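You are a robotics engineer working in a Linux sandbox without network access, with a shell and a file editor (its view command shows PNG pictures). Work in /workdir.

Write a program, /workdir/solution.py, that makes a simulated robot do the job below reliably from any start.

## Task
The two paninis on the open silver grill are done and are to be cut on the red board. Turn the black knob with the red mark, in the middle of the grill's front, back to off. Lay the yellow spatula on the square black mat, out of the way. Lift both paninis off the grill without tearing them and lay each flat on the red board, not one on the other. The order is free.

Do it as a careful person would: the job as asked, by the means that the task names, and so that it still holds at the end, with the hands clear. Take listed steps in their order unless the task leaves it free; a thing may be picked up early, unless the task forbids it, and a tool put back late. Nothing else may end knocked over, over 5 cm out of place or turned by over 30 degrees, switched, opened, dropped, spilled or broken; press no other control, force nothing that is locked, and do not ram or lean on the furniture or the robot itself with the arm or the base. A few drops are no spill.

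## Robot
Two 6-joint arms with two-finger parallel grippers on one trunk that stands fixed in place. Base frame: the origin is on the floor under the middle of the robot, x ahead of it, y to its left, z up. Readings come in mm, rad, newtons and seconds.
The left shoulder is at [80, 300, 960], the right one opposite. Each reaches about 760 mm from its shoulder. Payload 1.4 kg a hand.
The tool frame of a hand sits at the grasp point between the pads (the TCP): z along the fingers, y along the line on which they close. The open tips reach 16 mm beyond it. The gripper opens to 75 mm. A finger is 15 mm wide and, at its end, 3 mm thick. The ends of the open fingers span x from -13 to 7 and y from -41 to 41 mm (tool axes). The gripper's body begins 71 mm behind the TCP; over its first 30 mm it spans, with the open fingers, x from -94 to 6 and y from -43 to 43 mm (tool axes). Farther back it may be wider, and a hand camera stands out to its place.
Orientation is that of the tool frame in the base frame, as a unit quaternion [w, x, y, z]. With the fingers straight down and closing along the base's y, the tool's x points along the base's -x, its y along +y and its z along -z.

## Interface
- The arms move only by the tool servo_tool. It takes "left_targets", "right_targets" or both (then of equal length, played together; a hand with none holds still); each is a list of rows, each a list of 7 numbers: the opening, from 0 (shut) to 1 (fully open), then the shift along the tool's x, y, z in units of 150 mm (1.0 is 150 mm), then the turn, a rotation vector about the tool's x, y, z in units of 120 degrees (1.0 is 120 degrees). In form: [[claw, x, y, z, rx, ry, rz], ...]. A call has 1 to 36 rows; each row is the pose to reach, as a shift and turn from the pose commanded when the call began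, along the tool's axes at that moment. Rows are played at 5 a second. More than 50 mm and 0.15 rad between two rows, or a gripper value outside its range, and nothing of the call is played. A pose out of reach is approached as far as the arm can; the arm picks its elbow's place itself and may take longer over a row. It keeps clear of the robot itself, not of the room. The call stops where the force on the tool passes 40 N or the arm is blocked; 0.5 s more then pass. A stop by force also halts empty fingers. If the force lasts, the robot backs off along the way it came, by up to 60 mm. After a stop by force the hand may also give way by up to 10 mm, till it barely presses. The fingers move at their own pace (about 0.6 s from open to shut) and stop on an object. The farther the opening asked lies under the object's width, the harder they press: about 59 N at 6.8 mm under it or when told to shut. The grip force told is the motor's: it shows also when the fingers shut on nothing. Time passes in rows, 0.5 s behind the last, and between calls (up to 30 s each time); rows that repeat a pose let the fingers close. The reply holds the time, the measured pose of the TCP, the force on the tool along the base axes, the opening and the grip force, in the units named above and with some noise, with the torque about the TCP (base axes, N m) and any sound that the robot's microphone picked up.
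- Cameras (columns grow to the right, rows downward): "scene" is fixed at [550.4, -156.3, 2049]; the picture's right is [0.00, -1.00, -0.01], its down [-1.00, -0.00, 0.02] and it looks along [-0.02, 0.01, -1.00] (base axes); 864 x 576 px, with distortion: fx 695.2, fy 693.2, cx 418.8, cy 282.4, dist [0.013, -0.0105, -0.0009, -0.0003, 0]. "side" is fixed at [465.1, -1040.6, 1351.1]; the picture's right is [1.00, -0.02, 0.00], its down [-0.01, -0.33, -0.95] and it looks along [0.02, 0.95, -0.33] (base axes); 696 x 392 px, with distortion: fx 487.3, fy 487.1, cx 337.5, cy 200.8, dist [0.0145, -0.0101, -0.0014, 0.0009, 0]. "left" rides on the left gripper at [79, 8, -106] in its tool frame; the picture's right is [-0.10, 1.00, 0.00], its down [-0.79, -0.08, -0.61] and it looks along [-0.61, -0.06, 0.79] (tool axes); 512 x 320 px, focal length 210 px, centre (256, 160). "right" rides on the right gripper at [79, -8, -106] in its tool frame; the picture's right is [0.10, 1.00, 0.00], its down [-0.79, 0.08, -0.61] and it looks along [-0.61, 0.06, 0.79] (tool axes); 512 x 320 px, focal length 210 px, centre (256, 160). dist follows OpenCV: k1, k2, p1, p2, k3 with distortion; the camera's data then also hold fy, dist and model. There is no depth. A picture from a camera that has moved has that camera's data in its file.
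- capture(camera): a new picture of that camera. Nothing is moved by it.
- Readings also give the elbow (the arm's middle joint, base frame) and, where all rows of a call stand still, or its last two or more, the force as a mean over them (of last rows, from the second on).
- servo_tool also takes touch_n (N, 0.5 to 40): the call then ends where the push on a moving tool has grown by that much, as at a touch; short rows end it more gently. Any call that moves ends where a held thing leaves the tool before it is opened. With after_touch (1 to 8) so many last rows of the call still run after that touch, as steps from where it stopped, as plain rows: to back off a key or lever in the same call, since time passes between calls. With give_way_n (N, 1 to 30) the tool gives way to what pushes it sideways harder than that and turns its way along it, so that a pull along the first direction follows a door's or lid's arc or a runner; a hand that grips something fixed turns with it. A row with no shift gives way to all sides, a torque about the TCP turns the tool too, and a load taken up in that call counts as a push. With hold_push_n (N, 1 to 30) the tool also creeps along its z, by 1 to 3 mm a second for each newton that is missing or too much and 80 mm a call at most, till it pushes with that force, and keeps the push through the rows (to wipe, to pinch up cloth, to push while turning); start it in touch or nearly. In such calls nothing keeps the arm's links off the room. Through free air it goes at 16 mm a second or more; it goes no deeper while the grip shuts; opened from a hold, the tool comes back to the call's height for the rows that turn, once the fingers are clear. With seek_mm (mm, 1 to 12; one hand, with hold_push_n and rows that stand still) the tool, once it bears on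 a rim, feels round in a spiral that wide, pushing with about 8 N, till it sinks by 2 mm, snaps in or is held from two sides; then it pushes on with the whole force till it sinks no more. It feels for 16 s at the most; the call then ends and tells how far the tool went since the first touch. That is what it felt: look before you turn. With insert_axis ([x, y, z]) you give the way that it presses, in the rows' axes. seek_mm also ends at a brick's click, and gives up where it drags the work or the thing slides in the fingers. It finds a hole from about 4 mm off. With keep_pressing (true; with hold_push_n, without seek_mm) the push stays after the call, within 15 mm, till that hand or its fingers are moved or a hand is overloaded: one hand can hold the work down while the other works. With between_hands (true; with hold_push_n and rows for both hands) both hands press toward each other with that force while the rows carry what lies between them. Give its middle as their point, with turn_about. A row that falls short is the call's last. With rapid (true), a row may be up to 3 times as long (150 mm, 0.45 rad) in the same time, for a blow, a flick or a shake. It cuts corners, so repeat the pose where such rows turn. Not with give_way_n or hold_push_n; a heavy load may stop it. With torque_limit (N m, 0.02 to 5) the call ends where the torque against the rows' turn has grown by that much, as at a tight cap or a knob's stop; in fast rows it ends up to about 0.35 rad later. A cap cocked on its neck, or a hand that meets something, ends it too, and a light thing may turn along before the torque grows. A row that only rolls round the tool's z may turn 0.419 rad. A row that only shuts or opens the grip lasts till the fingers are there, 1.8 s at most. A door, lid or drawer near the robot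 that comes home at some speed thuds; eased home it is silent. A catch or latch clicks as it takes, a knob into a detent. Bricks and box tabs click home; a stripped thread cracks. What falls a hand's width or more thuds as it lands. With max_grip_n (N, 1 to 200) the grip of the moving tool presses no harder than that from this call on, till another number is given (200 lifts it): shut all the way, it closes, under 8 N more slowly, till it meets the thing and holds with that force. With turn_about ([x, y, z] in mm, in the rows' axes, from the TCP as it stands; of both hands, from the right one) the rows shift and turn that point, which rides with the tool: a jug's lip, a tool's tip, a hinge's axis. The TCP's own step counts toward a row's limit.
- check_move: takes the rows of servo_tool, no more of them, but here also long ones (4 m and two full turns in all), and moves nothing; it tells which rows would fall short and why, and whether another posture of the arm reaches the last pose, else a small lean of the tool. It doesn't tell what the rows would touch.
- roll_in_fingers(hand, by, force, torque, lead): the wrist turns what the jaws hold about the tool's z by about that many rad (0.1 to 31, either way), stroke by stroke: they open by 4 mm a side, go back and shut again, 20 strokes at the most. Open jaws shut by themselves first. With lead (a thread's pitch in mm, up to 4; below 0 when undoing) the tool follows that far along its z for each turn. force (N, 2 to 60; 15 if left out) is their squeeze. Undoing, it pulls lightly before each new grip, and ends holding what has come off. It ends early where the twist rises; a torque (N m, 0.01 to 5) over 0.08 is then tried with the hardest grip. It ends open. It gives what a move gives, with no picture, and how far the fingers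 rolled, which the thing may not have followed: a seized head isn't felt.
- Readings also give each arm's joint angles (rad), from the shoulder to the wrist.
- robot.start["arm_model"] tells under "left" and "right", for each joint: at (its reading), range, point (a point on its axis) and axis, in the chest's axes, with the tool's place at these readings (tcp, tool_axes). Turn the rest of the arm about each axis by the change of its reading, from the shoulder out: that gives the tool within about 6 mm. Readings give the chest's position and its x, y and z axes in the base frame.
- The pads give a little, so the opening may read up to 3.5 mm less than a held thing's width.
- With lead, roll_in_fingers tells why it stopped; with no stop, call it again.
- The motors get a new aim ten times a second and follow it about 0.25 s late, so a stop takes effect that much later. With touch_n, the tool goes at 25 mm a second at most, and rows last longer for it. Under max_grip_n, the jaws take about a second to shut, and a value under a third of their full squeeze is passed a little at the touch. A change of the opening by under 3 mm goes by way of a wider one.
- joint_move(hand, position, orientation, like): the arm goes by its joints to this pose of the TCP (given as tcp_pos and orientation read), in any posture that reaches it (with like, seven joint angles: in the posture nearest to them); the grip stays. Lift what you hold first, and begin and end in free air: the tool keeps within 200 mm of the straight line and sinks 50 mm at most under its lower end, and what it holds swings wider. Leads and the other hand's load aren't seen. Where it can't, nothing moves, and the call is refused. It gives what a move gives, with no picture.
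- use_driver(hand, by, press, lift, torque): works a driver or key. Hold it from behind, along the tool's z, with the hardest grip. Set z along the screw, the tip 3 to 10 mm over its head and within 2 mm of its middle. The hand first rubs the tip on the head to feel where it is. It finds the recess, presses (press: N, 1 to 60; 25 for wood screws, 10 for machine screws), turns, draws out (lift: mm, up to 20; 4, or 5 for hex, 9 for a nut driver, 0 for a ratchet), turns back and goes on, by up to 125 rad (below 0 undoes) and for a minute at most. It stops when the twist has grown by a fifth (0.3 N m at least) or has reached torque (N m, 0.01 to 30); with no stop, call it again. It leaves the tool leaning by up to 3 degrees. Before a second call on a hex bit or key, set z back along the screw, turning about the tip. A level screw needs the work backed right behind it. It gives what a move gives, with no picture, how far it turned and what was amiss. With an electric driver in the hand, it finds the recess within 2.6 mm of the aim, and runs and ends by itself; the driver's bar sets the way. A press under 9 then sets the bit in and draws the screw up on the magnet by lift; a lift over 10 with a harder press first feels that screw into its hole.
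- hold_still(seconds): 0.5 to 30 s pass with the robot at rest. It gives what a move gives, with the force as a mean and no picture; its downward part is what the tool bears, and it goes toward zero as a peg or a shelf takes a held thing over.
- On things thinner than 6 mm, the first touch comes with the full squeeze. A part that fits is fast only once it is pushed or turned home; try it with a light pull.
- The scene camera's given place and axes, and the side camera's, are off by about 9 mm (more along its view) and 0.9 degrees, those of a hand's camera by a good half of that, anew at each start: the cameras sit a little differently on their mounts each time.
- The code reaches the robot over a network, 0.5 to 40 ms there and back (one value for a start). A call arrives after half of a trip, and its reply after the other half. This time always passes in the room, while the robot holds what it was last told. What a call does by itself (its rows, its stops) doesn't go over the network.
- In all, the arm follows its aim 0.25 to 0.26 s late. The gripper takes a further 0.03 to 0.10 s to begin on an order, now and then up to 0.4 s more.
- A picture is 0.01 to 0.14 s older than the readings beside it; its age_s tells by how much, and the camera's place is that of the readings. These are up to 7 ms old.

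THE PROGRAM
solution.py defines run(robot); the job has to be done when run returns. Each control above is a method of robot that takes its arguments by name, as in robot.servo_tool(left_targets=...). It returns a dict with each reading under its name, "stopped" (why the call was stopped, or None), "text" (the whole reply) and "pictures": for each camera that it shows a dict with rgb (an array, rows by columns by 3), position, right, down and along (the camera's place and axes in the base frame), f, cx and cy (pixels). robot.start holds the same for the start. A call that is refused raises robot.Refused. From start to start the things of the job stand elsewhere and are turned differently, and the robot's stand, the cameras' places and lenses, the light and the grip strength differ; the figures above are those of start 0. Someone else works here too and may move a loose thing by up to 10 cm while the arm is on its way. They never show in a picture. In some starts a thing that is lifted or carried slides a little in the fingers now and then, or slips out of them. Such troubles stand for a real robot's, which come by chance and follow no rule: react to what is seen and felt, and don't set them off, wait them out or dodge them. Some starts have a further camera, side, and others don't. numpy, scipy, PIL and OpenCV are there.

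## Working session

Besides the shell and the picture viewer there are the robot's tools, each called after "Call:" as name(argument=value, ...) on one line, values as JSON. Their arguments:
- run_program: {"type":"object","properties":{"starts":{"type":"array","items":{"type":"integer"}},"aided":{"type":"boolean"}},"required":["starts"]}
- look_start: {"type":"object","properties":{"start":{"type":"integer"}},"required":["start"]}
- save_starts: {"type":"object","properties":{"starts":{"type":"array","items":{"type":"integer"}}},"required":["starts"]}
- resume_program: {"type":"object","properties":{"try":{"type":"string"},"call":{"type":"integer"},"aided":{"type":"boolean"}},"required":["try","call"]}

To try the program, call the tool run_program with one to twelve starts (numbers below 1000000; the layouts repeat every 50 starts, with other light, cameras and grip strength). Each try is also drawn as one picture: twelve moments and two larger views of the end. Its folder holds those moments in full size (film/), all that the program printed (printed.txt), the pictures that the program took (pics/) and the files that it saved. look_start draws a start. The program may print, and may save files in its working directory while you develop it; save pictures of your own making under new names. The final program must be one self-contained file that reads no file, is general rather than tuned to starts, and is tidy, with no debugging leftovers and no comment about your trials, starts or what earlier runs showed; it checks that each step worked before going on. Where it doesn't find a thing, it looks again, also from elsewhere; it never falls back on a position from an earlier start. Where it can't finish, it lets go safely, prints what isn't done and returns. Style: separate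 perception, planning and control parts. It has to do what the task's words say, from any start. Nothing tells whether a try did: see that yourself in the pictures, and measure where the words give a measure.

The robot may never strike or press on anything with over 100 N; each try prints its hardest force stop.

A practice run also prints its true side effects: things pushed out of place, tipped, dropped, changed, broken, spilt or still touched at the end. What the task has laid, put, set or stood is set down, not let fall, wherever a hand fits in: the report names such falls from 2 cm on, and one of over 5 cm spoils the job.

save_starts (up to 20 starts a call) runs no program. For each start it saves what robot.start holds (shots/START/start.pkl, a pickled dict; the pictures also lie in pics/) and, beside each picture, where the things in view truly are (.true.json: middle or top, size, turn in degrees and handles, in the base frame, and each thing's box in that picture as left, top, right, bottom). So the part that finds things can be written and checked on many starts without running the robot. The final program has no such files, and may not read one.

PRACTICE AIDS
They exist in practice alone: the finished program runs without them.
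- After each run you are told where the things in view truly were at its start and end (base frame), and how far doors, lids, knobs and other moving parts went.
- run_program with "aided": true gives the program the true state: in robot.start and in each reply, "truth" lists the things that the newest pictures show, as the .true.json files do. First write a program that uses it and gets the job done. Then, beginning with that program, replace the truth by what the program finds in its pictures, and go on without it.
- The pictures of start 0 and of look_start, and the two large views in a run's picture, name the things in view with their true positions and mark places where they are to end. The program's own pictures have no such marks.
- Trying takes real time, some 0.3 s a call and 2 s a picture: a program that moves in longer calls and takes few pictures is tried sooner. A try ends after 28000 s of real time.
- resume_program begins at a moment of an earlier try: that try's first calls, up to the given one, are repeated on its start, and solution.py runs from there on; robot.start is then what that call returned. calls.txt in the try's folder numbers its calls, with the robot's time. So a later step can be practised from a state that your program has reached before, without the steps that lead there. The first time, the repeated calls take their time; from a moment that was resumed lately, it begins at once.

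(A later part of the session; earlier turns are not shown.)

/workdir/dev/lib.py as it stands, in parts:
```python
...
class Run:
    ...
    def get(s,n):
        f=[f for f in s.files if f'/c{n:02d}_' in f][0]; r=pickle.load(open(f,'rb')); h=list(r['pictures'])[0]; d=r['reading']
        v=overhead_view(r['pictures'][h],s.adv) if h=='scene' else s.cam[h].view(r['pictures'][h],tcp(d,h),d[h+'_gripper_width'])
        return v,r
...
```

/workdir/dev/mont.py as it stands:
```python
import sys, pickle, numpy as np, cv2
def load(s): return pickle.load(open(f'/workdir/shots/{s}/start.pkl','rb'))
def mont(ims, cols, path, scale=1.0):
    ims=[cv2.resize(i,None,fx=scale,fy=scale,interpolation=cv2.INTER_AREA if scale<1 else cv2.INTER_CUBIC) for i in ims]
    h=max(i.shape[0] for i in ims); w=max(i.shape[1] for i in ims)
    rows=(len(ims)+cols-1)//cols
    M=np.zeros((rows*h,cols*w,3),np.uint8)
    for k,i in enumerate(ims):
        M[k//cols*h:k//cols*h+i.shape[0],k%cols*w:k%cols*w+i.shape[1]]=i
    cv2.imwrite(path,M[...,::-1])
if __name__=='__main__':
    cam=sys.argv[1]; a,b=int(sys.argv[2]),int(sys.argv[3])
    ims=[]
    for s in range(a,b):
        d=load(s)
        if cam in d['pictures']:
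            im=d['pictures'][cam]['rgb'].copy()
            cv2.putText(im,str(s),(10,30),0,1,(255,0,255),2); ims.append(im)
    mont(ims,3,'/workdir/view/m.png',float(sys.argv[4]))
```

```bash
cd /workdir; cat dev/debug.py dev/build.sh dev/lib.py dev/w.py; cut -c1-230 runs/008_start5/printed.txt | head -120
```

```text
# ---- development only ----
import pickle, traceback
DEBUG = True
np.set_printoptions(precision=1, suppress=True, linewidth=200)
_seen = set()
def _truth(r):
    global _seen
    out = []
    for t in r.get('truth', []):
        if t['name'] == 'function dial': out.append(f"K{t['now']}")
        if t['name'] == 'panini': out.append('P' + ','.join(str(int(v)) for v in t['centre']))
        if t['name'] in ('table mat', 'plastic board') and 'centre' in t: out.append(t['name'][-3].upper() + ','.join(str(int(v)) for v in t['centre']))
        if 'spatula' in t['name']: out.append('S' + ','.join(str(int(v)) for v in t['centre']) + f"/{t.get('yaw')}/{t.get('tilt')}")
    new = [o for o in out if o not in _seen]; _seen = set(out)
    return ' '.join(new)
def _report(s, n):
    r, h = s.reply, s.hand
    import inspect
    who = [f.function for f in inspect.stack()[2:5]]
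    e = s.pose.p - s.target.p
    extra = [x for x in r['text'].split('\n') if not x.startswith(('left_', 'right_', 'time', 'chest', 'stopped')) and 'joints allow' not in x]
    print(f"{r['time']:.1f} {h[0]} {who[1] if who[0]=='follow' else who[0]} n{n} p{s.pose.p.round().astype(int)} e{e} {s.pose.gap(s.target)[1]:.1f}d F{np.round(r[h+'_force']).astype(int)} M{np.round(np.array(r[h+'_moment'])*100).astype(int)} w{s.width} g{r[h+'_grasp_force']} {_truth(r)} {r['stopped'] or ''} {' | '.join(extra)}")
Arm.report = _report
def _tell(j):
    s = j.scene; f = lambda p: p and f"{p.p.round().astype(int)}{p.yaw:.0f}"
    print("SCENE", "G", f(s.plate), "B", f(s.board), "M", f(s.mat), "S", f(s.spatula), s.spatula and s.mat and round(spatula_margin(s.spatula, s.mat)), [(f(p.pose), s.board and round(panini_margin(p, s))) for p in s.paninis])
Job.tell = _tell
class Recorder:
    def __init__(s, robot): s._r = robot; s._last = robot.start; s._n = 0
    def __getattr__(s, k): return getattr(s._r, k)
    def servo_tool(s, **kw):
        s._last = s._r.servo_tool(**kw); return s._last
    def capture(s, **kw):
        r = s._r.capture(**kw); s._n += 1
        pickle.dump({**r, 'reading': s._last}, open(f"c{s._n:02d}_{kw['camera']}.pkl", 'wb')); print(f"   pic c{s._n:02d}_{kw['camera']}")
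        return r
_run = run
def run(robot):
    pickle.dump(robot.start, open('start.pkl', 'wb'))
    try: _run(Recorder(robot))
    except Exception: print(traceback.format_exc())
    print(' ' * 3000, end='END')
#!/bin/bash
# build.sh dev [extra.py] | final
cd /workdir
if [ "$1" = dev ]; then cat src/[a-z]_*.py $2 dev/debug.py > solution.py
else cat src/[a-z]_*.py | python3 -c "
import sys
out=[];skip=None
for l in sys.stdin:
    ind=len(l)-len(l.lstrip())
    if skip is not None and l.strip() and ind>skip: continue
    skip=None
    if l.lstrip().startswith('if DEBUG'): skip=ind; continue
    out.append(l)
sys.stdout.write(''.join(out))" > solution.py; fi
python3 -m py_compile solution.py && wc -l solution.py
import glob
DEBUG=False
for _f in sorted(glob.glob('/workdir/src/[a-z]_*.py')): exec(compile(open(_f).read(),_f,'exec'))
from mont import *
import json,time
np.set_printoptions(precision=1,suppress=True,linewidth=170)
def quat(q): return Rotation.from_quat([q[1],q[2],q[3],q[0]]).as_matrix()
def tcp(d,h): return Pose(np.array(d[h+'_tcp_pos'],float),quat(d[h+'_orientation']))
class Run:
        s.path=path; s.start=d=pickle.load(open(path+'/start.pkl','rb'))
        s.cam={h:HandCamera(d['pictures'][h],tcp(d,h),d[h+'_gripper_width']) for h in ('left','right')}
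        s.files=sorted(glob.glob(path+'/c[0-9][0-9]_*.pkl'))
        s.adv=overhead_advance(overhead_view(d['pictures']['scene']))
    def get(s,n):
        f=[f for f in s.files if f'/c{n:02d}_' in f][0]; r=pickle.load(open(f,'rb')); h=list(r['pictures'])[0]; d=r['reading']
        v=overhead_view(r['pictures'][h],s.adv) if h=='scene' else s.cam[h].view(r['pictures'][h],tcp(d,h),d[h+'_gripper_width'])
        return v,r
def things(r,name): return [t for t in r.get('truth',[]) if t['name']==name and 'centre' in t]
import sys,glob; from mont import *
# w.py run cols scale cNN[:crop]...
ims=[]
for run in sys.argv[1].split('+'):
  run=glob.glob(f'/workdir/runs/{run}')[0]
  for n in sys.argv[4:]:
    crop=None
    if ':' in n: n,c=n.split(':'); crop=[int(v) for v in c.split(',')]
    for f in sorted(glob.glob(f'{run}/{n}*.pkl')):
        im=list(pickle.load(open(f,'rb'))['pictures'].values())[0]['rgb'].copy()
        if crop: im=im[crop[1]:crop[3],crop[0]:crop[2]]
        k=512/im.shape[1]; im=cv2.resize(im,None,fx=k,fy=k,interpolation=cv2.INTER_CUBIC if k>1 else cv2.INTER_AREA)
        cv2.putText(im,run.split('_start')[-1]+' '+f.split('/')[-1][:-4],(4,12),0,0.4,(255,0,255),1); ims.append(im)
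mont(ims,int(sys.argv[2]),'/workdir/view/m.png',float(sys.argv[3]))
3.5 r travel n10 p[ 462 -474  972] e[-1.3 -3.1  5. ] 0.9d F[ 0 -1  2] M[2 8 2] w75.1 g0.1 K80.5 S550,-131,936/-90.0/1 P620,-407,1024 P616,-540,1024 M539,251,913 A550,-130,915  
   pic c01_right
   knob share 0.79 [ 518.4 -470.4  961. ] casing -2.6 angle 82.7 lit True
7.4 r travel n16 p[ 475 -472  973] e[1.9 1.  3.1] 0.8d F[ 1 -2  2] M[-1  6 -2] w50.0 g0.0   
8.2 r settle n1 p[ 473 -472  968] e[-0.2  0.9 -1.2] 0.3d F[-3  3  2] M[-5  3 -6] w50.0 g0.1   
   pic c02_right
   knob share 0.85 [ 514.  -469.9  957.3] casing -1.4 angle 81.2 lit True
9.9 r move n6 p[ 488 -473  961] e[-5.1 -0.1 -1. ] 0.7d F[-4  2  0] M[ 1 -2  9] w25.9 g0.2   
10.7 r settle n1 p[ 495 -473  961] e[ 1.1 -0.4 -0.7] 0.2d F[-3  2  0] M[-2 -4  6] w25.9 g0.0   
   pic c03_right
13.3 r shut n2 p[ 496 -473  963] e[ 2.1 -0.3  1.1] 0.4d F[-1  0  1] M[-2 -2 -1] w8.6 g17.4 K80.4  
19.3 r switch_off n27 p[ 498 -470  971] e[ 4.  -0.9  6.8] 1.3d F[-1 -2  4] M[14  8  6] w8.6 g17.9 K-0.2  heard: click
20.0 r open n1 p[ 498 -471  970] e[ 4.2 -1.2  6.5] 0.8d F[ 1 -1  3] M[10  3  2] w25.7 g0.0   
20.9 r move n2 p[ 470 -472  967] e[ 5.6 -2.3 -2.3] 0.3d F[ 5 -2  1] M[-2  8 -9] w25.7 g0.0   
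22.7 r travel n6 p[ 456 -472  977] e[-1.3 -1.3  5.3] 0.8d F[ 0 -1  2] M[ 5  9 -3] w74.5 g0.0   
   pic c04_right
   knob share 0.88 [ 517.2 -470.9  962.3] casing -0.1 angle -3.1 lit False
24.7 r travel n7 p[ 271 -499 1057] e[ 1.4  0.8 -3. ] 0.8d F[ 0  3 -5] M[-2 -8 -1] w74.5 g0.0   
26.6 l travel n7 p[ 269  497 1057] e[-1.1 -2.9 -3. ] 0.8d F[3 1 0] M[-6  4  6] w75.1 g0.1   
   pic c05_scene
SCENE G [ 641 -472 1004]0 B [ 546 -133  921]0 M [535 247 916]48 S [ 546 -134  916]90 -327 [('[ 612 -541 1004]-54', -344), ('[ 615 -407 1004]-36', -198)]
32.2 r travel n20 p[ 530 -147 1015] e[ 0.1 -1.3  3. ] 0.7d F[-2 -2 -1] M[ 6 11 -1] w74.5 g0.1 A550,-130,915  
   pic c06_right
   spatula share 0.97 [10.7  9.3  3.4] 2.1
34.0 r move n5 p[ 556 -136  950] e[0.3 0.8 1.9] 1.0d F[0 0 0] M[2 3 0] w56.7 g0.1  stopped in row 5 (right hand): the force on the tool passed its limit at 40 N (the readings are from after the stop); the commanded pose is now the
spatula: stopped in row 5 (right hand): the force on the tool passed its limit at 40 N (the readings are from after the stop); the commanded pose is now the measured one
34.9 r open n1 p[ 560 -136  953] e[3.5 0.2 3.3] 1.2d F[3 2 1] M[-1 -6  3] w74.8 g0.0   stops so far: 1, the hardest at 40 N
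36.0 r move n3 p[ 545 -138 1007] e[ 0.4 -2.1  4.4] 0.7d F[-9 -6 -4] M[-1 -4  6] w74.8 g0.0   stops so far: 1, the hardest at 40 N
40.6 r travel n20 p[ 271 -500 1059] e[ 1.2  0.2 -1. ] 0.6d F[ 0  2 -2] M[-10   6  -2] w74.8 g0.0   stops so far: 1, the hardest at 40 N
   pic c07_scene
SCENE G [ 641 -471 1004]0 B [ 546 -133  921]0 M [535 247 916]48 S [ 546 -134  916]90 -327 [('[ 612 -541 1004]-54', -344), ('[ 615 -407 1004]-36', -198)]
46.1 r travel n20 p[ 528 -148 1016] e[-1.9 -2.2  4.2] 0.8d F[-6 -4 -2] M[7 5 1] w74.8 g0.1 A550,-130,915  stops so far: 1, the hardest at 40 N
   pic c08_right
   spatula share 0.97 [10.7  9.1  3.3] 2.2
47.9 r move n5 p[ 555 -138  954] e[-0.8 -0.5  6.5] 0.5d F[-6 -2 -1] M[1 0 1] w56.7 g0.0  stopped in row 5 (right hand): the force on the tool passed its limit at 40 N (the readings are from after the stop); the commanded pose is n
spatula: stopped in row 5 (right hand): the force on the tool passed its limit at 40 N (the readings are from after the stop); the commanded pose is now the measured one
49.2 r open n1 p[ 555 -137  955] e[0.  0.5 0.5] 0.2d F[3 2 1] M[-5  6  0] w74.8 g0.1   stops so far: 2, the hardest at 40 N
50.5 r move n3 p[ 544 -140 1006] e[ 0.8 -2.2 -1.2] 0.3d F[-11  -5  -6] M[ 0 -5 -1] w74.8 g0.0   stops so far: 2, the hardest at 40 N
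55.0 r travel n20 p[ 273 -501 1058] e[ 3.1 -0.6 -2.1] 0.9d F[ 6 -4  5] M[ 1  9 -3] w74.8 g0.1   stops so far: 2, the hardest at 40 N
   pic c09_scene
SCENE G [ 641 -472 1004]0 B [ 546 -133  921]0 M [535 247 916]48 S [ 546 -134  916]90 -327 [('[ 612 -541 1004]-54', -344), ('[ 615 -407 1004]-36', -198)]
60.5 r travel n20 p[ 530 -146 1011] e[ 0.7 -0.5 -0.7] 0.8d F[7 3 3] M[8 6 2] w74.8 g0.0 A550,-130,915  stops so far: 2, the hardest at 40 N
   pic c10_right
   spatula share 0.98 [10.9  8.3  4.4] 2.1
62.1 r move n5 p[ 556 -137  950] e[-0.4  1.2  1.1] 0.2d F[8 4 6] M[-2 21  2] w56.7 g0.0   stops so far: 2, the hardest at 40 N
   pic c11_right
64.7 r shut n2 p[ 555 -137  949] e[-0.9  0.8  0. ] 0.3d F[-4 -2  0] M[-7 -6 -5] w17.8 g26.8 S553,-132,936/-91.0/1  stops so far: 2, the hardest at 40 N
66.2 r move n5 p[ 555 -137  976] e[-0.8  1.2 -2.9] 0.6d F[-10  -4  -5] M[ 1 -8 -1] w17.8 g26.9 S553,-131,963/-91.0/2  stops so far: 2, the hardest at 40 N
70.0 r travel n16 p[490  18 966] e[  0.9  -3.7 -13. ] 1.9d F[7 5 1] M[-3  4 -4] w17.8 g27.0 S484,15,951/-43.0/3  stops so far: 2, the hardest at 40 N
   pic c12_scene
   hover [-0.   0.1  0. ] [-0.1 -0.2  0. ]
71.1 r settle n1 p[488  23 975] e[-1.3  0.8 -4. ] 0.6d F[8 5 2] M[-1 10 -5] w17.8 g27.3 S481,19,959/-42.0/3  stops so far: 2, the hardest at 40 N
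72.0 r settle n1 p[489  24 980] e[-0.2  1.9  1.6] 0.5d F[11  8  4] M[-1  8  1] w17.8 g26.6 S482,21,965/-42.0/2  stops so far: 2, the hardest at 40 N
73.7 r move n6 p[491  26 949] e[2.1 3.9 9.8] 1.9d F[7 5 2] M[-11   6  -1] w17.8 g26.9 S486,22,933/-42.0/2  stops so far: 2, the hardest at 40 N
74.6 r open n1 p[493  29 950] e[ 3.8  6.8 11.5] 2.7d F[2 1 0] M[ 4 -2  0] w54.8 g0.0 S486,22,931/-42.0/2 A550,-131,915  stops so far: 2, the hardest at 40 N
75.8 r move n3 p[ 489   25 1010] e[ 0.3  3.  16.6] 2.8d F[-7 -6 -4] M[ 6 -5 -2] w54.8 g0.0 S486,22,931/-43.0/2 A550,-132,915  stops so far: 2, the hardest at 40 N
82.1 r travel n29 p[ 273 -501 1058] e[ 3.  -0.9 -1.6] 1.0d F[ 3 -2  1] M[-10   0   5] w74.8 g0.1   stops so far: 2, the hardest at 40 N
   pic c13_scene
SCENE G [ 641 -472 1004]0 B [ 546 -135  921]0 M [535 247 916]48 S [493   8 916]138 -150 [('[ 612 -541 1004]-54', -343), ('[ 615 -407 1004]-36', -197)]
87.0 l travel n18 p[ 480   17 1008] e[-2.2 -0.9  0.4] 0.9d F[ 5 -2  2] M[5 4 2] w75.1 g0.1 A550,-132,915  stops so far: 2, the hardest at 40 N
   pic c14_left
   spatula share 0.96 [ -4.1  12.5 -12.3] 0.9
88.7 l move n5 p[492   9 937] e[-2.2 -6.6  6.5] 1.0d F[ 6 -4  4] M[ 0  7 -3] w55.1 g0.1   stops so far: 2, the hardest at 40 N
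89.4 l settle n1 p[493  10 936] e[-1.3 -5.3  5.4] 1.5d F[ 5 -3  8] M[-7 20 -1] w55.1 g0.2   stops so far: 2, the hardest at 40 N
90.1 l settle n1 p[493  10 936] e[-1.1 -4.9  5.2] 1.5d F[-4  0  3] M[-15   3  -1] w55.1 g0.6   stops so far: 2, the hardest at 40 N
   pic c15_left
92.9 l shut n2 p[495  12 936] e[ 0.7 -3.4  5. ] 1.3d F[-4  1  3] M[-12   7  -3] w19.4 g29.1 S484,18,931/-44.0/2 A550,-131,915  stops so far: 2, the hardest at 40 N
94.4 l move n5 p[492  22 948] e[ -2.2   7.1 -13.3] 2.3d F[-8  4 -3] M[-7 -1  1] w19.4 g28.5 S481,29,943/-43.0/1  stops so far: 2, the hardest at 40 N
97.9 l travel n15 p[552 244 955] e[ -2.6  -4.  -11.5] 1.8d F[11 -3  2] M[ 9  5 -5] w19.4 g28.5 S536,243,951/0.0/0  stops so far: 2, the hardest at 40 N
   pic c16_scene
   hover [0.2 0.2 0. ] [-0.4  0.4  0. ]
99.1 l settle n1 p[551 248 963] e[-2.9 -0.1 -3.6] 0.9d F[-6  0 -4] M[-1 -3 -2] w19.4 g28.7 S535,247,959/0.0/1  stops so far: 2, the hardest at 40 N
99.8 l settle n1 p[554 249 967] e[0.  0.1 0.3] 0.3d F[ 0 -1 -2] M[-2  5 -4] w19.4 g28.8 S538,247,963/0.0/2  stops so far: 2, the hardest at 40 N
101.6 l move n6 p[559 248 935] e[ 4.7 -1.   8.3] 1.5d F[ 9 -1  3] M[-2 14 -4] w19.4 g29.3 S542,247,932/1.0/1  stops so far: 2, the hardest at 40 N
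103.3 l open n1 p[559 247 934] e[ 4.5 -1.7  8.1] 1.4d F[1 0 0] M[-1  0  0] w55.6 g0.1 S542,246,932/1.0/0  stops so far: 2, the hardest at 40 N
104.5 l move n3 p[558 249 986] e[3.9 0.3 4.9] 1.5d F[-3  0 -3] M[-3 -4 -1] w55.6 g0.1   stops so far: 2, the hardest at 40 N
107.6 l travel n13 p[ 272  498 1057] e[ 1.7 -1.6 -3.4] 0.7d F[5 2 3] M[1 0 0] w75.1 g0.0   stops so far: 2, the hardest at 40 N
   pic c17_scene
SCENE G [ 641 -471 1004]0 B [ 546 -135  921]0 M [535 247 916]48 S [544 244 916]-178 22 [('[ 612 -541 1004]-54', -343), ('[ 615 -407 1004]-36', -197)]
PINCH Pinch(hand='right', heading=0, tilt=45) [ 614.9 -406.8 1004. ] -35.855188229192315
111.4 r travel n12 p[ 540 -353 1040] e[ 1.8 -2.2 -9.1] 1.5d F[ 7 -1  5] M[6 8 9] w74.8 g0.0 A550,-131,915  stops so far: 2, the hardest at 40 N
   pic c18_right
   panini share 0.91 [0.3 3.  9.8] [-2.8 -1.1 -3.1]
112.4 r move n2 p[ 551 -356 1035] e[-1.3  1.6  1.7] 0.3d F[-3  1  0] M[-2  4 -4] w74.8 g0.0   stops so far: 2, the hardest at 40 N
   pic c19_right
   panini share 0.88 [ 1.9 -3.  -1.1] [-2.8 -1.9 -1.4]
113.6 r move n3 p[ 566 -371 1033] e[-0.4 -0.3  0.5] 0.5d F[-2  0  0] M[-1  0 -1] w74.8 g0.0   stops so far: 2, the hardest at 40 N
115.1 r move n5 p[ 591 -386 1031] e[-1.5  2.8 -1.7] 0.4d F[-8  0 -4] M[-4 -7 -7] w74.8 g0.2 P631,-415,1024  stops so far: 2, the hardest at 40 N
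   pic c20_right
117.3 r shut n2 p[ 592 -387 1032] e[-0.5  2.4 -0.5] 0.4d F[-4  2  0] M[-3 -7 -3] w57.0 g5.3 P633,-414,1024  stops so far: 2, the hardest at 40 N
119.9 r move n8 p[ 576 -381 1066] e[ -4.1  -0.4 -12.1] 2.4d F[-8  0 -6] M[ 3 -1  1] w50.5 g5.1 P615,-411,1044  stops so far: 2, the hardest at 40 N
   pic c21_right
124.3 r travel n17 p[ 563 -106  973] e[ -2.   -2.3 -12.8] 2.7d F[2 1 0] M[3 7 6] w46.4 g6.2 P613,-123,953  stops so far: 2, the hardest at 40 N
   pic c22_scene
   hover [-0.1 -0.1  0. ] [ 0. -0.  0.]
125.6 r settle n1 p[ 565 -103  977] e[-0.2  0.2 -9.1] 1.0d F[5 3 0] M[-11  10  -9] w46.4 g6.0 P614,-120,955  stops so far: 2, the hardest at 40 N
126.3 r settle n1 p[ 565 -102  985] e[-0.5  0.8 -1.1] 0.2d F[ 5  3 -1] M[-2  9 -3] w46.4 g5.9 P613,-118,961  stops so far: 2, the hardest at 40 N
   pic c23_right
128.3 r move n7 p[ 567 -101  953] e[1.3 2.5 9.7] 1.9d F[6 3 1] M[ 1  6 -3] w46.4 g6.2 P617,-118,942  stops so far: 2, the hardest at 40 N
   pic c24_right
129.2 r open n1 p[ 567 -101  953] e[1.3 2.5 9.6] 1.9d F[4 2 1] M[ 0 13  2] w75.1 g0.0 P618,-118,941  stops so far: 2, the hardest at 40 N
130.8 r move n5 p[ 531  -91 1022] e[3.9 2.1 7.7] 1.9d F[ 1 -1 -2] M[ 4 -7  4] w75.1 g0.0   stops so far: 2, the hardest at 40 N
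134.7 r travel n17 p[ 274 -502 1059] e[ 3.5 -1.7 -1.3] 0.7d F[ 4 -4  4] M[-2  5 -3] w75.1 g0.0   stops so far: 2, the hardest at 40 N
   pic c25_scene
SCENE G [ 641 -471 1004]0 B [ 546 -135  921]0 M [535 247 916]48 S [544 244 916]-178 22 [('[ 616 -119  921]-15', 59), ('[ 612 -541 1004]-54', -343)]
PINCH Pinch(hand='right', heading=10, tilt=50) [ 611.8 -541.2 1004. ] -54.317524196635645
138.3 r travel n11 p[ 546 -477 1038] e[  2.6  -1.9 -10.1] 1.6d F[ 9 -3  5] M[ 5 12  6] w75.1 g0.1 A550,-131,915  stops so far: 2, the hardest at 40 N
   pic c26_right
   panini share 0.82 [-2.6  8.3 10.6] [-1.9 -2.3  0.7]
139.1 r move n1 p[ 553 -479 1038] e[-0.6 -0.1  4.5] 0.3d F[0 0 2] M[5 7 7] w75.1 g0.2   stops so far: 2, the hardest at 40 N
139.8 r settle n1 p[ 553 -479 1033] e[-0.4 -0.5 -1.2] 0.1d F[ 0 -1  2] M[ 5 10  7] w75.1 g0.1   stops so far: 2, the hardest at 40 N
   pic c27_right
   panini share 0.86 [ 2.6 -1.6 -1.4] [-2.5 -1.   0.7]
141.0 r move n3 p[ 568 -489 1029] e[ 0.4  2.6 -3.9] 0.4d F[-6  2 -4] M[-2 -8 -2] w75.1 g0.1   stops so far: 2, the hardest at 40 N
141.8 r settle n1 p[ 568 -492 1032] e[ 0.1 -0.8 -0.5] 0.5d F[-8  3 -2] M[  0 -11  -8] w75.1 g0.0   stops so far: 2, the hardest at 40 N
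143.3 r move n5 p[ 590 -513 1032] e[-0.6  0.9 -0.9] 0.1d F[-8  4 -4] M[-3 -5 -2] w75.1 g0.0 P627,-553,1024  stops so far: 2, the hardest at 40 N
   pic c28_right
145.2 r shut n2 p[ 590 -513 1032] e[ 0.1  0.6 -0.5] 0.1d F[-7  3  0] M[ 1 -2 -2] w60.2 g5.1 P628,-554,1024  stops so far: 2, the hardest at 40 N
147.4 r move n8 p[ 576 -505 1065] e[ -3.7  -1.9 -12.5] 2.8d F[-10   2  -6] M[2 1 2] w57.0 g5.4 P611,-548,1043  stops so far: 2, the hardest at 40 N
   pic c29_right
```

```bash
cd /workdir/dev; python3 w.py 008_start5 3 1.0 c06 c10 c11 c14 c15 c20; for s in 25 0 2; do echo == $s; cut -c1-200 ../runs/008_start$s/printed.txt | grep -v "pic c" | sed -n 1,200p | awk 'NR>14' | head -75; done | head -90
```

```text
== 25
27.0 l travel n5 p[ 267  498 1058] e[-2.7 -1.6 -1.5] 0.8d F[-2 -4 -4] M[1 6 0] w74.9 g0.1   
SCENE G [ 644 -569 1004]-0 B [ 551 -233  921]-0 M [425 127 916]-86 S [ 552 -234  916]90 -374 [('[ 621 -642 1004]-56', -344), ('[ 624 -509 1004]-35', -199)]
32.5 r travel n21 p[ 535 -271 1006] e[-4.2 -1.5  0.8] 0.9d F[-1  0 -1] M[-2  8 -4] w74.9 g0.1   
   spatula share 0.89 [ 7.2 11.1 -6.7] 3.8
34.1 r move n5 p[ 560 -238  949] e[-0.5 -2.8 12.3] 0.9d F[ 8 -2  6] M[ 6 26  9] w57.0 g0.1   
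35.5 r settle n1 p[ 562 -238  949] e[ 2.  -2.7 12.3] 1.4d F[-4 -2  6] M[-7 25 -1] w60.0 g0.1   
36.2 r settle n1 p[ 562 -238  947] e[ 1.5 -1.9 10.8] 1.0d F[-8 -2  6] M[ 3 19 11] w55.5 g0.0   
38.7 r shut n2 p[ 563 -235  942] e[2.7 0.7 5.6] 1.0d F[-2 -1  6] M[-4 23  0] w17.1 g27.7 S558,-231,936/-89.0/1 A551,-230,915  
40.2 r move n5 p[ 556 -231  945] e[ -3.8   5.  -21.2] 2.3d F[-6  0 -2] M[ 7 -7  3] w17.5 g29.1 S552,-226,937/-89.0/1  
45.4 r travel n23 p[421  96 977] e[  9.2 -10.8   4. ] 1.4d F[2 2 1] M[ 1  0 -5] w0.0 g1.7 S451,58,930/-123.0/2 stopped in row 23 (right hand): the held thing left the tool; the commanded pose is now t
spatula: stopped in row 23 (right hand): the held thing left the tool; the commanded pose is now the measured one
46.3 r open n1 p[421  95 975] e[-0.1 -0.3 -1.2] 0.2d F[2 4 2] M[-3  1  1] w25.8 g0.0   
47.4 r move n3 p[ 404   86 1016] e[ 1.6 -0.5 -9.8] 1.1d F[ 0 -1 -2] M[ 3 -5  5] w25.8 g0.0   
52.2 r travel n21 p[ 276 -504 1060] e[ 5.9 -4.3 -0.1] 0.6d F[ 4 -3  2] M[-6  2 -4] w74.9 g0.1   
SCENE G [ 644 -569 1004]-0 B [ 551 -233  921]-0 M [425 127 916]-86 S [453  56 913]57 -48 [('[ 621 -642 1004]-56', -344), ('[ 624 -509 1004]-35', -199)]
56.7 l travel n16 p[ 430   52 1012] e[-8.2  0.1  1.5] 0.7d F[-9  4 -4] M[-4 -6 -4] w74.9 g0.0   
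   spatula share 0.97 [ -9.4 -11.3   9.5] 1.6
58.1 l move n4 p[431  33 953] e[-6.3 -2.4  1.2] 0.9d F[1 0 0] M[ 0  1 -7] w55.1 g0.1   
58.8 l settle n1 p[435  34 951] e[-1.8 -1.5 -0.5] 0.1d F[-8  4 -3] M[-5 -3 -3] w55.1 g0.0   
61.1 l shut n2 p[436  34 951] e[-0.7 -1.  -0.9] 0.3d F[ 1 -1  2] M[ 0  4 -1] w20.1 g27.4 S452,57,930/-123.0/2  
62.7 l move n5 p[434  35 979] e[-2.7  0.2 -2.4] 0.6d F[-6  3 -4] M[-3 -4 -1] w20.1 g27.0 S450,59,959/-123.0/2  
64.2 l travel n5 p[403 106 977] e[-6.  -3.4 -6.9] 1.5d F[ 5 -2  1] M[8 5 6] w20.1 g27.5 S421,126,956/-133.0/2  
   hover [-0.1 -0.   0. ] [-0.1  0.2  0. ]
65.3 l settle n1 p[407 112 980] e[-2.5  2.4 -3.1] 0.8d F[ 0 -1 -2] M[4 2 4] w20.1 g27.6 S425,131,960/-133.0/1  
66.0 l settle n1 p[409 109 985] e[-0.5 -0.3  1.1] 0.4d F[-5  2 -4] M[-1 -4 -2] w20.1 g27.2 S428,130,964/-133.0/1  
67.7 l move n6 p[412 108 953] e[ 2.5 -1.4  9.5] 1.3d F[ 5 -3  5] M[ 9 10 -5] w20.1 g27.0 S431,128,932/-133.0/1  
69.0 l open n1 p[412 108 953] e[ 2.6 -1.1  9.5] 1.3d F[0 0 0] M[0 1 3] w55.1 g0.0 S431,128,932/-133.0/0  
70.2 l move n3 p[ 410  108 1004] e[ 1.1 -1.   5.6] 1.2d F[-3  1 -3] M[-2 -5 -1] w55.1 g0.1   
73.5 l travel n14 p[ 269  501 1059] e[-0.9  1.2 -1.3] 0.8d F[3 3 3] M[-10  -2   4] w74.9 g0.1   
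SCENE G [ 644 -569 1004]-0 B [ 551 -233  921]-0 M [425 127 916]-86 S [434 123 916]47 2 [('[ 621 -642 1004]-56', -344), ('[ 624 -509 1004]-35', -199)]
PINCH Pinch(hand='right', heading=0, tilt=50) [ 624.3 -508.7 1004. ] -34.64101135459804
76.8 r travel n10 p[ 546 -458 1050] e[ 0.3 -3.8  1.8] 0.6d F[ 3 -1  3] M[5 8 6] w74.9 g0.0   
   panini share 0.88 [-18.   10.1   8.1] [-3.1  1.  -0.4]
77.6 r move n1 p[ 544 -458 1029] e[ 2.1 -4.  -2.1] 0.8d F[ 9 -3  4] M[-3 12  5] w74.9 g0.0   
78.3 r settle n1 p[ 542 -454 1029] e[-0.4  0.  -2.3] 0.4d F[10 -2  4] M[ 0 10 -5] w74.9 g0.1   
   panini share 0.85 [-3.1  2.  -4.1] [-3.2  2.3 -3.3]
79.3 r move n2 p[ 548 -457 1032] e[-4.1  4.3  4.2] 0.3d F[-7  2 -3] M[-2  3 -4] w74.9 g0.0   
80.0 r settle n1 p[ 553 -462 1026] e[ 1.1 -0.2 -0.8] 0.3d F[-5  3 -2] M[-3 -3 -7] w74.9 g0.1   
81.6 r move n5 p[ 580 -479 1028] e[2.  0.1 1. ] 0.7d F[-8  3 -3] M[ 2 -7 -7] w74.9 g0.7 P624,-508,1024  
84.0 r shut n2 p[ 582 -479 1030] e[3.3 0.5 2.2] 0.6d F[ 2 -1  2] M[1 8 4] w53.6 g3.3 P627,-508,1024  
84.9 r shut n2 p[ 582 -480 1029] e[ 3.4 -0.6  2. ] 0.5d F[2 0 3] M[4 4 1] w51.3 g5.2   
87.0 r move n8 p[ 567 -472 1054] e[  0.8  -0.9 -18.4] 2.6d F[-2  0 -3] M[-3  0  3] w48.3 g5.7 P611,-501,1038  
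91.6 r travel n18 p[ 572 -192  985] e[-3.3 -0.  -1.1] 1.5d F[1 0 0] M[4 6 6] w48.3 g5.2 P617,-218,963  
   hover [-0.1  0.   0. ] [-0. -0.  0.]
93.8 r move n7 p[ 578 -192  947] e[3.  0.1 6.4] 0.6d F[4 2 4] M[ 7  1 -2] w48.3 g5.0 P625,-220,941  
94.8 r open n1 p[ 577 -193  947] e[ 2.1 -0.8  5.7] 0.4d F[-2  0  1] M[1 0 2] w74.9 g0.1 P624,-220,941  
96.3 r move n5 p[ 542 -175 1002] e[  2.3  -2.9 -10. ] 1.6d F[ 0 -1 -2] M[ 6 -2  6] w74.9 g0.0   
99.6 r travel n14 p[ 274 -503 1058] e[ 3.5 -2.9 -2. ] 0.5d F[ 3 -1  0] M[-4 -2 -7] w74.9 g0.0   
SCENE G [ 644 -569 1004]-0 B [ 551 -233  921]-0 M [425 127 916]-86 S [434 123 916]47 2 [('[ 621 -642 1004]-56', -344), ('[ 628 -222  921]-28', 56)]
PINCH Pinch(hand='right', heading=15, tilt=60) [ 621.  -642.1 1004. ] -55.64909851034215
103.3 r travel n11 p[ 550 -580 1055] e[ 1.5 -0.   8.2] 0.5d F[ 3 -2  2] M[ 1 15  4] w74.9 g0.0   
   panini share 0.82 [-13.7   8.7   4.5] [-1.   2.3 -1.5]
104.3 r move n2 p[ 551 -583 1037] e[ 2.8 -0.  10.6] 0.7d F[2 0 3] M[ 1 12  0] w74.9 g0.1   
105.0 r settle n1 p[ 550 -582 1025] e[ 1.4  0.4 -1.3] 0.4d F[ 4 -2  3] M[ 7 11  1] w74.9 g0.0 K0.6  
   panini share 0.88 [ 18.8 -11.7   9.8] [-3.9 -3.1 -2.8]
106.8 r move n6 p[ 578 -602 1028] e[-0.7  3.1 -8. ] 0.7d F[-7  4 -2] M[ 1 -9 -3] w74.9 g0.1 P622,-642,1024  
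107.5 r settle n1 p[ 579 -604 1035] e[ 0.3  1.  -0.5] 0.2d F[ 0  2 -2] M[-10  -9  -8] w74.9 g0.1   
109.0 r move n5 p[ 604 -623 1036] e[0.2 2.9 0.3] 0.5d F[-9  6 -4] M[ -6 -10  -3] w74.9 g0.1 K0.5 P642,-659,1024  
111.5 r shut n2 p[ 605 -624 1037] e[1.5 1.9 0.9] 0.9d F[3 0 2] M[3 9 0] w57.4 g5.1 P645,-660,1024  
113.7 r move n8 p[ 591 -614 1060] e[ -0.7   2.4 -20.5] 2.9d F[-13   6  -8] M[ 0 -6  6] w54.3 g5.3 K0.4 P628,-652,1037 M423,130,913  
120.1 r travel n27 p[ 436 -233  980] e[ 1.6 -1.4 -5.1] 1.5d F[5 1 1] M[-3  9  9] w51.3 g4.7 K0.3 P479,-268,953  
   hover [-0.1  0.1  0. ] [-0. -0.  0.]
121.3 r settle n1 p[ 434 -234  985] e[-1.2 -1.9  0.1] 0.2d F[ 3  2 -4] M[ 2 -4 -5] w51.3 g5.1 P476,-266,956  
123.6 r move n6 p[ 435 -231  958] e[0.2 0.7 8.9] 1.5d F[-1  0  2] M[-3  4  6] w48.3 g5.5 P480,-267,942  
124.5 r open n1 p[ 435 -231  958] e[0.5 0.8 8.8] 1.7d F[1 1 2] M[-4  6  0] w74.9 g0.0 P481,-267,941  
126.0 r move n5 p[ 400 -212 1020] e[-0.2 -0.2 -0.9] 0.7d F[-1 -1 -5] M[ 6 -9 -3] w74.9 g0.0   
128.8 r travel n11 p[ 271 -499 1063] e[1.2 1.1 2.6] 0.7d F[-1  2 -4] M[-6 -5 -6] w74.9 g0.1   
SCENE G [ 644 -570 1004]-0 B [ 551 -233  921]-0 M [425 127 916]-86 S [434 122 916]47 2 [('[ 628 -222  921]-28', 53), ('[ 485 -269  921]-44', 34)]
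                                                                                                                                                                                                        
== 0
24.0 r travel n7 p[ 272 -499 1056] e[ 1.8  1.2 -3.9] 0.9d F[ 0  0 -2] M[ 2 -6  6] w74.4 g0.0   
26.0 l travel n7 p[ 269  500 1055] e[-1.1 -0.1 -4.8] 1.4d F[-1 -1 -2] M[1 9 2] w75.1 g0.0   
SCENE G [ 644 -526 1004]-1 B [ 555 -188  921]-1 M [581 151 916]-10 S [ 555 -189  916]89 -348 [('[ 615 -598 1004]-55', -344), ('[ 619 -464 1004]-36', -199)]
31.4 r travel n20 p[ 536 -202 1015] e[-2.2 -1.3  3. ] 0.9d F[-4 -2 -2] M[ 4  1 -4] w74.4 g0.1 M571,160,913  
   spatula share 0.94 [-2.   8.7  5.7] -1.9
32.8 r move n4 p[ 552 -194  950] e[ 0.4 -1.   0.3] 0.3d F[5 1 3] M[ 7 11  6] w56.6 g0.1   
35.3 r shut n2 p[ 551 -194  949] e[-0.5 -1.4 -0.6] 0.4d F[4 1 1] M[6 9 3] w18.5 g26.8 S552,-182,936/-90.0/1  
36.9 r move n5 p[ 551 -194  981] e[-0.9 -1.2  1.1] 0.2d F[-8 -2 -3] M[ 3 -6 -1] w18.5 g27.3 S552,-182,968/-90.0/1  
40.8 r travel n17 p[518 -12 983] e[-0.9 -4.   1. ] 0.8d F[-6 -3 -2] M[ 3  4 -2] w18.5 g26.3 S509,-7,969/-38.0/2  
   hover [-0.1  0.1  0. ] [-0.1  0.1  0. ]
41.8 r settle n1 p[520  -9 982] e[ 0.8 -0.4 -0.9] 0.1d F[-3 -4 -2] M[-4 -1 -3] w18.5 g26.6 S510,-3,967/-38.0/2  
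43.5 r move n6 p[524  -4 950] e[5.1 4.  7.9] 1.9d F[6 3 5] M[-7 16  0] w18.5 g26.6 S516,0,934/-38.0/1  
44.9 r open n1 p[524  -5 950] e[5.4 3.2 8.1] 1.9d F[2 1 1] M[-1 -1  1] w55.5 g0.0 S516,1,934/-38.0/1  
46.2 r move n3 p[ 521   -7 1000] e[2.2 1.4 2.8] 1.1d F[-11  -8  -5] M[ 2 -9 -7] w55.5 g0.0   
52.5 r travel n29 p[ 272 -500 1059] e[ 2.5  0.  -1.1] 0.5d F[ 4 -3  4] M[ 0 -4  0] w75.1 g0.0   
SCENE G [ 644 -526 1004]-1 B [ 555 -188  921]-1 M [581 151 916]-10 S [528 -10 918]141 -103 [('[ 615 -598 1004]-55', -343), ('[ 619 -464 1004]-36', -198)]
57.6 l travel n19 p[ 506    8 1005] e[-2.1  2.9  2.7] 0.3d F[-4  2 -1] M[ 5  4 -6] w75.1 g0.0 M571,160,913  
   spatula share 0.97 [-6.2 -2.2 -0.3] -2.5
59.2 l move n5 p[528 -16 954] e[1.4 1.5 8.3] 0.9d F[1 0 4] M[ 7 11  3] w55.1 g0.0   
```

View /workdir/view/m.png

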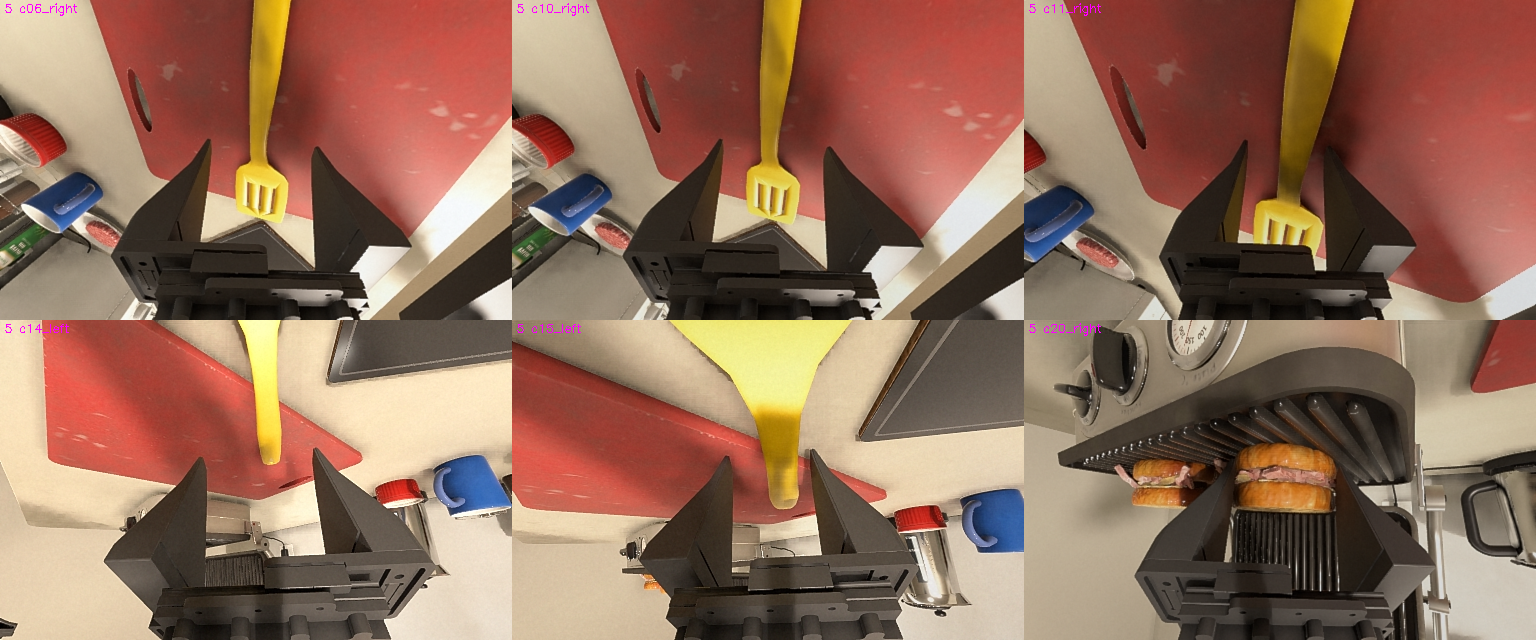

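```bash
cd /workdir/dev; python3 - <<'E'
from lib import *
r=Run('/workdir/runs/008_start0')
for t in r.start['truth']:
    if any(k in t['name'] for k in ('dial','knob','spatula','grill','lamp','panini')): print(t)
ims=[]
for run in ('008_start0','008_start2','008_start5','008_start25'):
    r=Run('/workdir/runs/'+run)
    for n in (1,2,3,4):
        v,rep=r.get(n)
        im=v.rgb[20:260,96:416].copy()
        ims.append(im)
mont(ims,4,'/workdir/view/m.png',1.2)
E
for s in 0 2 25; do cut -c1-170 ../runs/008_start$s/printed.txt | head -17 | grep -v "pic c"; done
```

```text
{'name': 'function dial', 'centre': [512.0, -518.0, 957.0], 'handles': [[509.0, -518.0, 958.0]], 'moves': 'turns', 'axis': [0.98, 0.0, -0.17], 'pivot': [521.0, -518.0, 956.0], 'now': 80.5, 'shut_open': [0.0, 80.0]}
{'name': 'high heat spatula', 'centre': [550.0, -181.0, 936.0], 'size': [310.0, 74.0, 33.0], 'yaw': -90.0, 'tilt': 1, 'foot_top_z': [917.0, 956.0]}
{'name': 'panini', 'centre': [620.0, -457.0, 1024.0], 'corners': [[679.0, -474.0, 1037.0], [599.0, -406.0, 1011.0], [558.0, -441.0, 1015.0], [648.0, -512.0, 1036.0]], 'top_z': 1044.0}
{'name': 'panini', 'centre': [616.0, -590.0, 1024.0], 'corners': [[671.0, -623.0, 1037.0], [600.0, -524.0, 1010.0], [558.0, -560.0, 1011.0], [628.0, -657.0, 1037.0]], 'top_z': 1044.0}
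{'name': 'heat dial', 'centre': [512.0, -590.0, 956.0], 'handles': [[508.0, -590.0, 957.0]], 'moves': 'turns', 'axis': [0.98, 0.0, -0.17], 'pivot': [521.0, -590.0, 955.0], 'now': 216.0, 'shut_open': [0.0, 216.0]}
{'name': 'panini grill', 'centre': [650.0, -520.0, 974.0], 'size': [334.0, 272.0, 127.0], 'yaw': -90.0, 'tilt': 0, 'foot_top_z': [910.0, 1037.0]}
3.5 r travel n10 p[ 479 -522  973] e[-1.  -1.9  5.8] 0.6d F[ 1 -1  3] M[-1  9  2] w75.1 g0.0 K80.5 S550,-181,936/-90.0/1 P620,-457,1024 P616,-590,1024 M571,160,913 A550,-
   knob share 0.92 [ 520.6 -522.7  962.2] casing 4.6 angle 75.3 lit True
7.4 r travel n16 p[ 478 -525  975] e[2.  0.2 4.4] 0.7d F[-1  0  2] M[ 2  7 -7] w50.0 g0.1 K79.6  
8.1 r settle n1 p[ 476 -525  971] e[-0.  -0.2  0.7] 0.6d F[0 0 3] M[-1  9 -6] w50.0 g0.1   
   knob share 0.83 [ 517.5 -524.7  961.7] casing -4.3 angle 77.9 lit True
9.7 r move n5 p[ 492 -526  963] e[-4.6  1.6 -3. ] 1.0d F[-4  4  2] M[2 6 5] w25.9 g0.1   
10.4 r settle n1 p[ 494 -526  963] e[-3.5  1.2 -2.8] 1.3d F[-7  5  0] M[-6 -7 -5] w25.9 g0.0 K80.0  
11.1 r settle n1 p[ 494 -526  964] e[-3.3  1.1 -2.4] 1.0d F[-10   4   0] M[-2  0 -3] w25.9 g0.1   
13.2 r shut n2 p[ 495 -526  967] e[-2.3  1.2  1.5] 1.2d F[-5  1  1] M[5 6 3] w8.9 g23.3 K80.1  
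18.9 r switch_off n26 p[ 499 -522  972] e[1.5 2.3 4.3] 1.4d F[-4  0  3] M[10  0 -6] w8.9 g23.1 K1.2  heard: click
19.8 r open n1 p[ 498 -522  970] e[1.  2.5 2.3] 0.8d F[-2  0  2] M[13 10 10] w25.9 g0.2 K10.4  
20.8 r move n2 p[ 476 -528  973] e[ 7.8 -3.3 -0.7] 1.1d F[ 4 -3  1] M[ 5  5 -8] w25.5 g0.1 K10.5  
22.1 r travel n4 p[ 458 -521  974] e[-1.2  0.9  1.4] 0.5d F[-4  3 -2] M[  3 -10   1] w74.4 g0.0   
3.5 r travel n10 p[ 458 -527  973] e[-0.6 -2.7  5.9] 1.0d F[ 1 -1  2] M[ 1 12  0] w75.0 g0.1 K80.5 S550,-181,936/-90.0/1 P620,-457,1024 P616,-590,1024 M484,194,913 A550,-
   knob share 0.88 [ 519.  -516.4  952.8] casing 0.6 angle 85.2 lit True
7.6 r travel n17 p[ 475 -521  966] e[ 1.  -1.2  5.2] 1.1d F[0 0 2] M[ 1 10 -3] w50.1 g0.1   
8.3 r settle n1 p[ 474 -520  962] e[0.3 0.3 0.6] 0.3d F[ 0 -1  3] M[-6  7 -2] w50.1 g0.1   
   knob share 0.92 [ 522.9 -519.4  952.1] casing -0.6 angle 79.4 lit True
10.7 r move n9 p[ 498 -520  954] e[-4.2  2.7 -2.8] 1.1d F[-4  3  1] M[5 1 8] w26.1 g0.1   
11.4 r settle n1 p[ 503 -523  957] e[ 0.4 -0.7  1. ] 0.2d F[-4  2  1] M[-6 -4  8] w26.1 g0.1   
14.0 r shut n2 p[ 504 -524  958] e[ 1.3 -1.3  1.6] 0.2d F[-2  2  1] M[ 1  3 -4] w8.7 g21.9 K78.9  
19.8 r switch_off n26 p[ 503 -518  963] e[0.1 1.7 4.2] 2.3d F[-4 -2  7] M[8 6 7] w8.7 g22.4 K1.3  heard: click
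20.7 r open n1 p[ 503 -519  961] e[0.3 1.  2.5] 1.3d F[-1 -1  3] M[13  6  0] w25.5 g0.1 K5.3  
21.6 r move n2 p[ 479 -521  959] e[ 5.4 -1.3 -4.9] 0.5d F[ 5 -3  1] M[-1 11 -6] w25.5 g0.2 K5.4  
23.5 r travel n7 p[ 458 -518  970] e[ 0.4 -0.2  6. ] 1.0d F[ 0 -1  2] M[11  3 -4] w74.7 g0.1   
   knob share 0.88 [ 517.6 -517.1  953. ] casing 0.0 angle 1.7 lit False
3.8 r travel n11 p[ 441 -568  973] e[-2.  -2.4  6.2] 0.7d F[ 0 -3  2] M[ 3 11  0] w74.9 g0.1 K80.5 S550,-231,936/-90.0/1 P620,-507,1024 P616,-640,1024 A550,-230,915 M423,
   knob share 0.94 [ 520.7 -567.2  956.9] casing -3.5 angle 80.0 lit True
7.5 r travel n15 p[ 476 -570  969] e[ 0.5 -0.3  3.8] 1.0d F[0 0 2] M[ 5 10 -3] w50.2 g0.0   
8.2 r settle n1 p[ 476 -569  965] e[ 0.4  0.6 -0.2] 0.4d F[-3  3  0] M[-6 -5  0] w50.2 g0.0   
   knob share 0.83 [ 515.6 -568.4  954.7] casing -1.1 angle 79.0 lit True
9.8 r move n5 p[ 491 -570  959] e[-3.9  1.5 -0.1] 1.0d F[-4  5  0] M[ 2 -2  7] w25.8 g0.1   
10.5 r settle n1 p[ 496 -571  959] e[ 0.7 -0.2 -0.1] 0.3d F[-1 -1  1] M[11  2  7] w25.8 g0.0   
13.1 r shut n2 p[ 497 -572  960] e[ 1.8 -1.   0.4] 0.2d F[-3  2  1] M[-2 -1 -3] w8.4 g21.3 K79.9  
18.9 r switch_off n26 p[ 498 -570  968] e[ 2.8 -1.4  7.1] 1.6d F[-1 -2  5] M[10 -2  4] w8.4 g20.9 K0.7  heard: click
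19.8 r open n1 p[ 498 -569  964] e[ 2.4 -0.8  3. ] 0.9d F[ 1 -1  1] M[15  0  1] w26.2 g0.0   
20.7 r move n2 p[ 472 -570  960] e[ 5.7 -2.1 -6.2] 0.3d F[3 0 0] M[-3 -2 -9] w26.2 g0.0   
22.8 r travel n8 p[ 457 -565  968] e[-2.4  2.3  0.4] 0.2d F[ 2 -1  2] M[9 8 1] w74.9 g0.1   
   knob share 0.85 [ 515.9 -567.4  959.4] casing -0.1 angle 3.2 lit False
```

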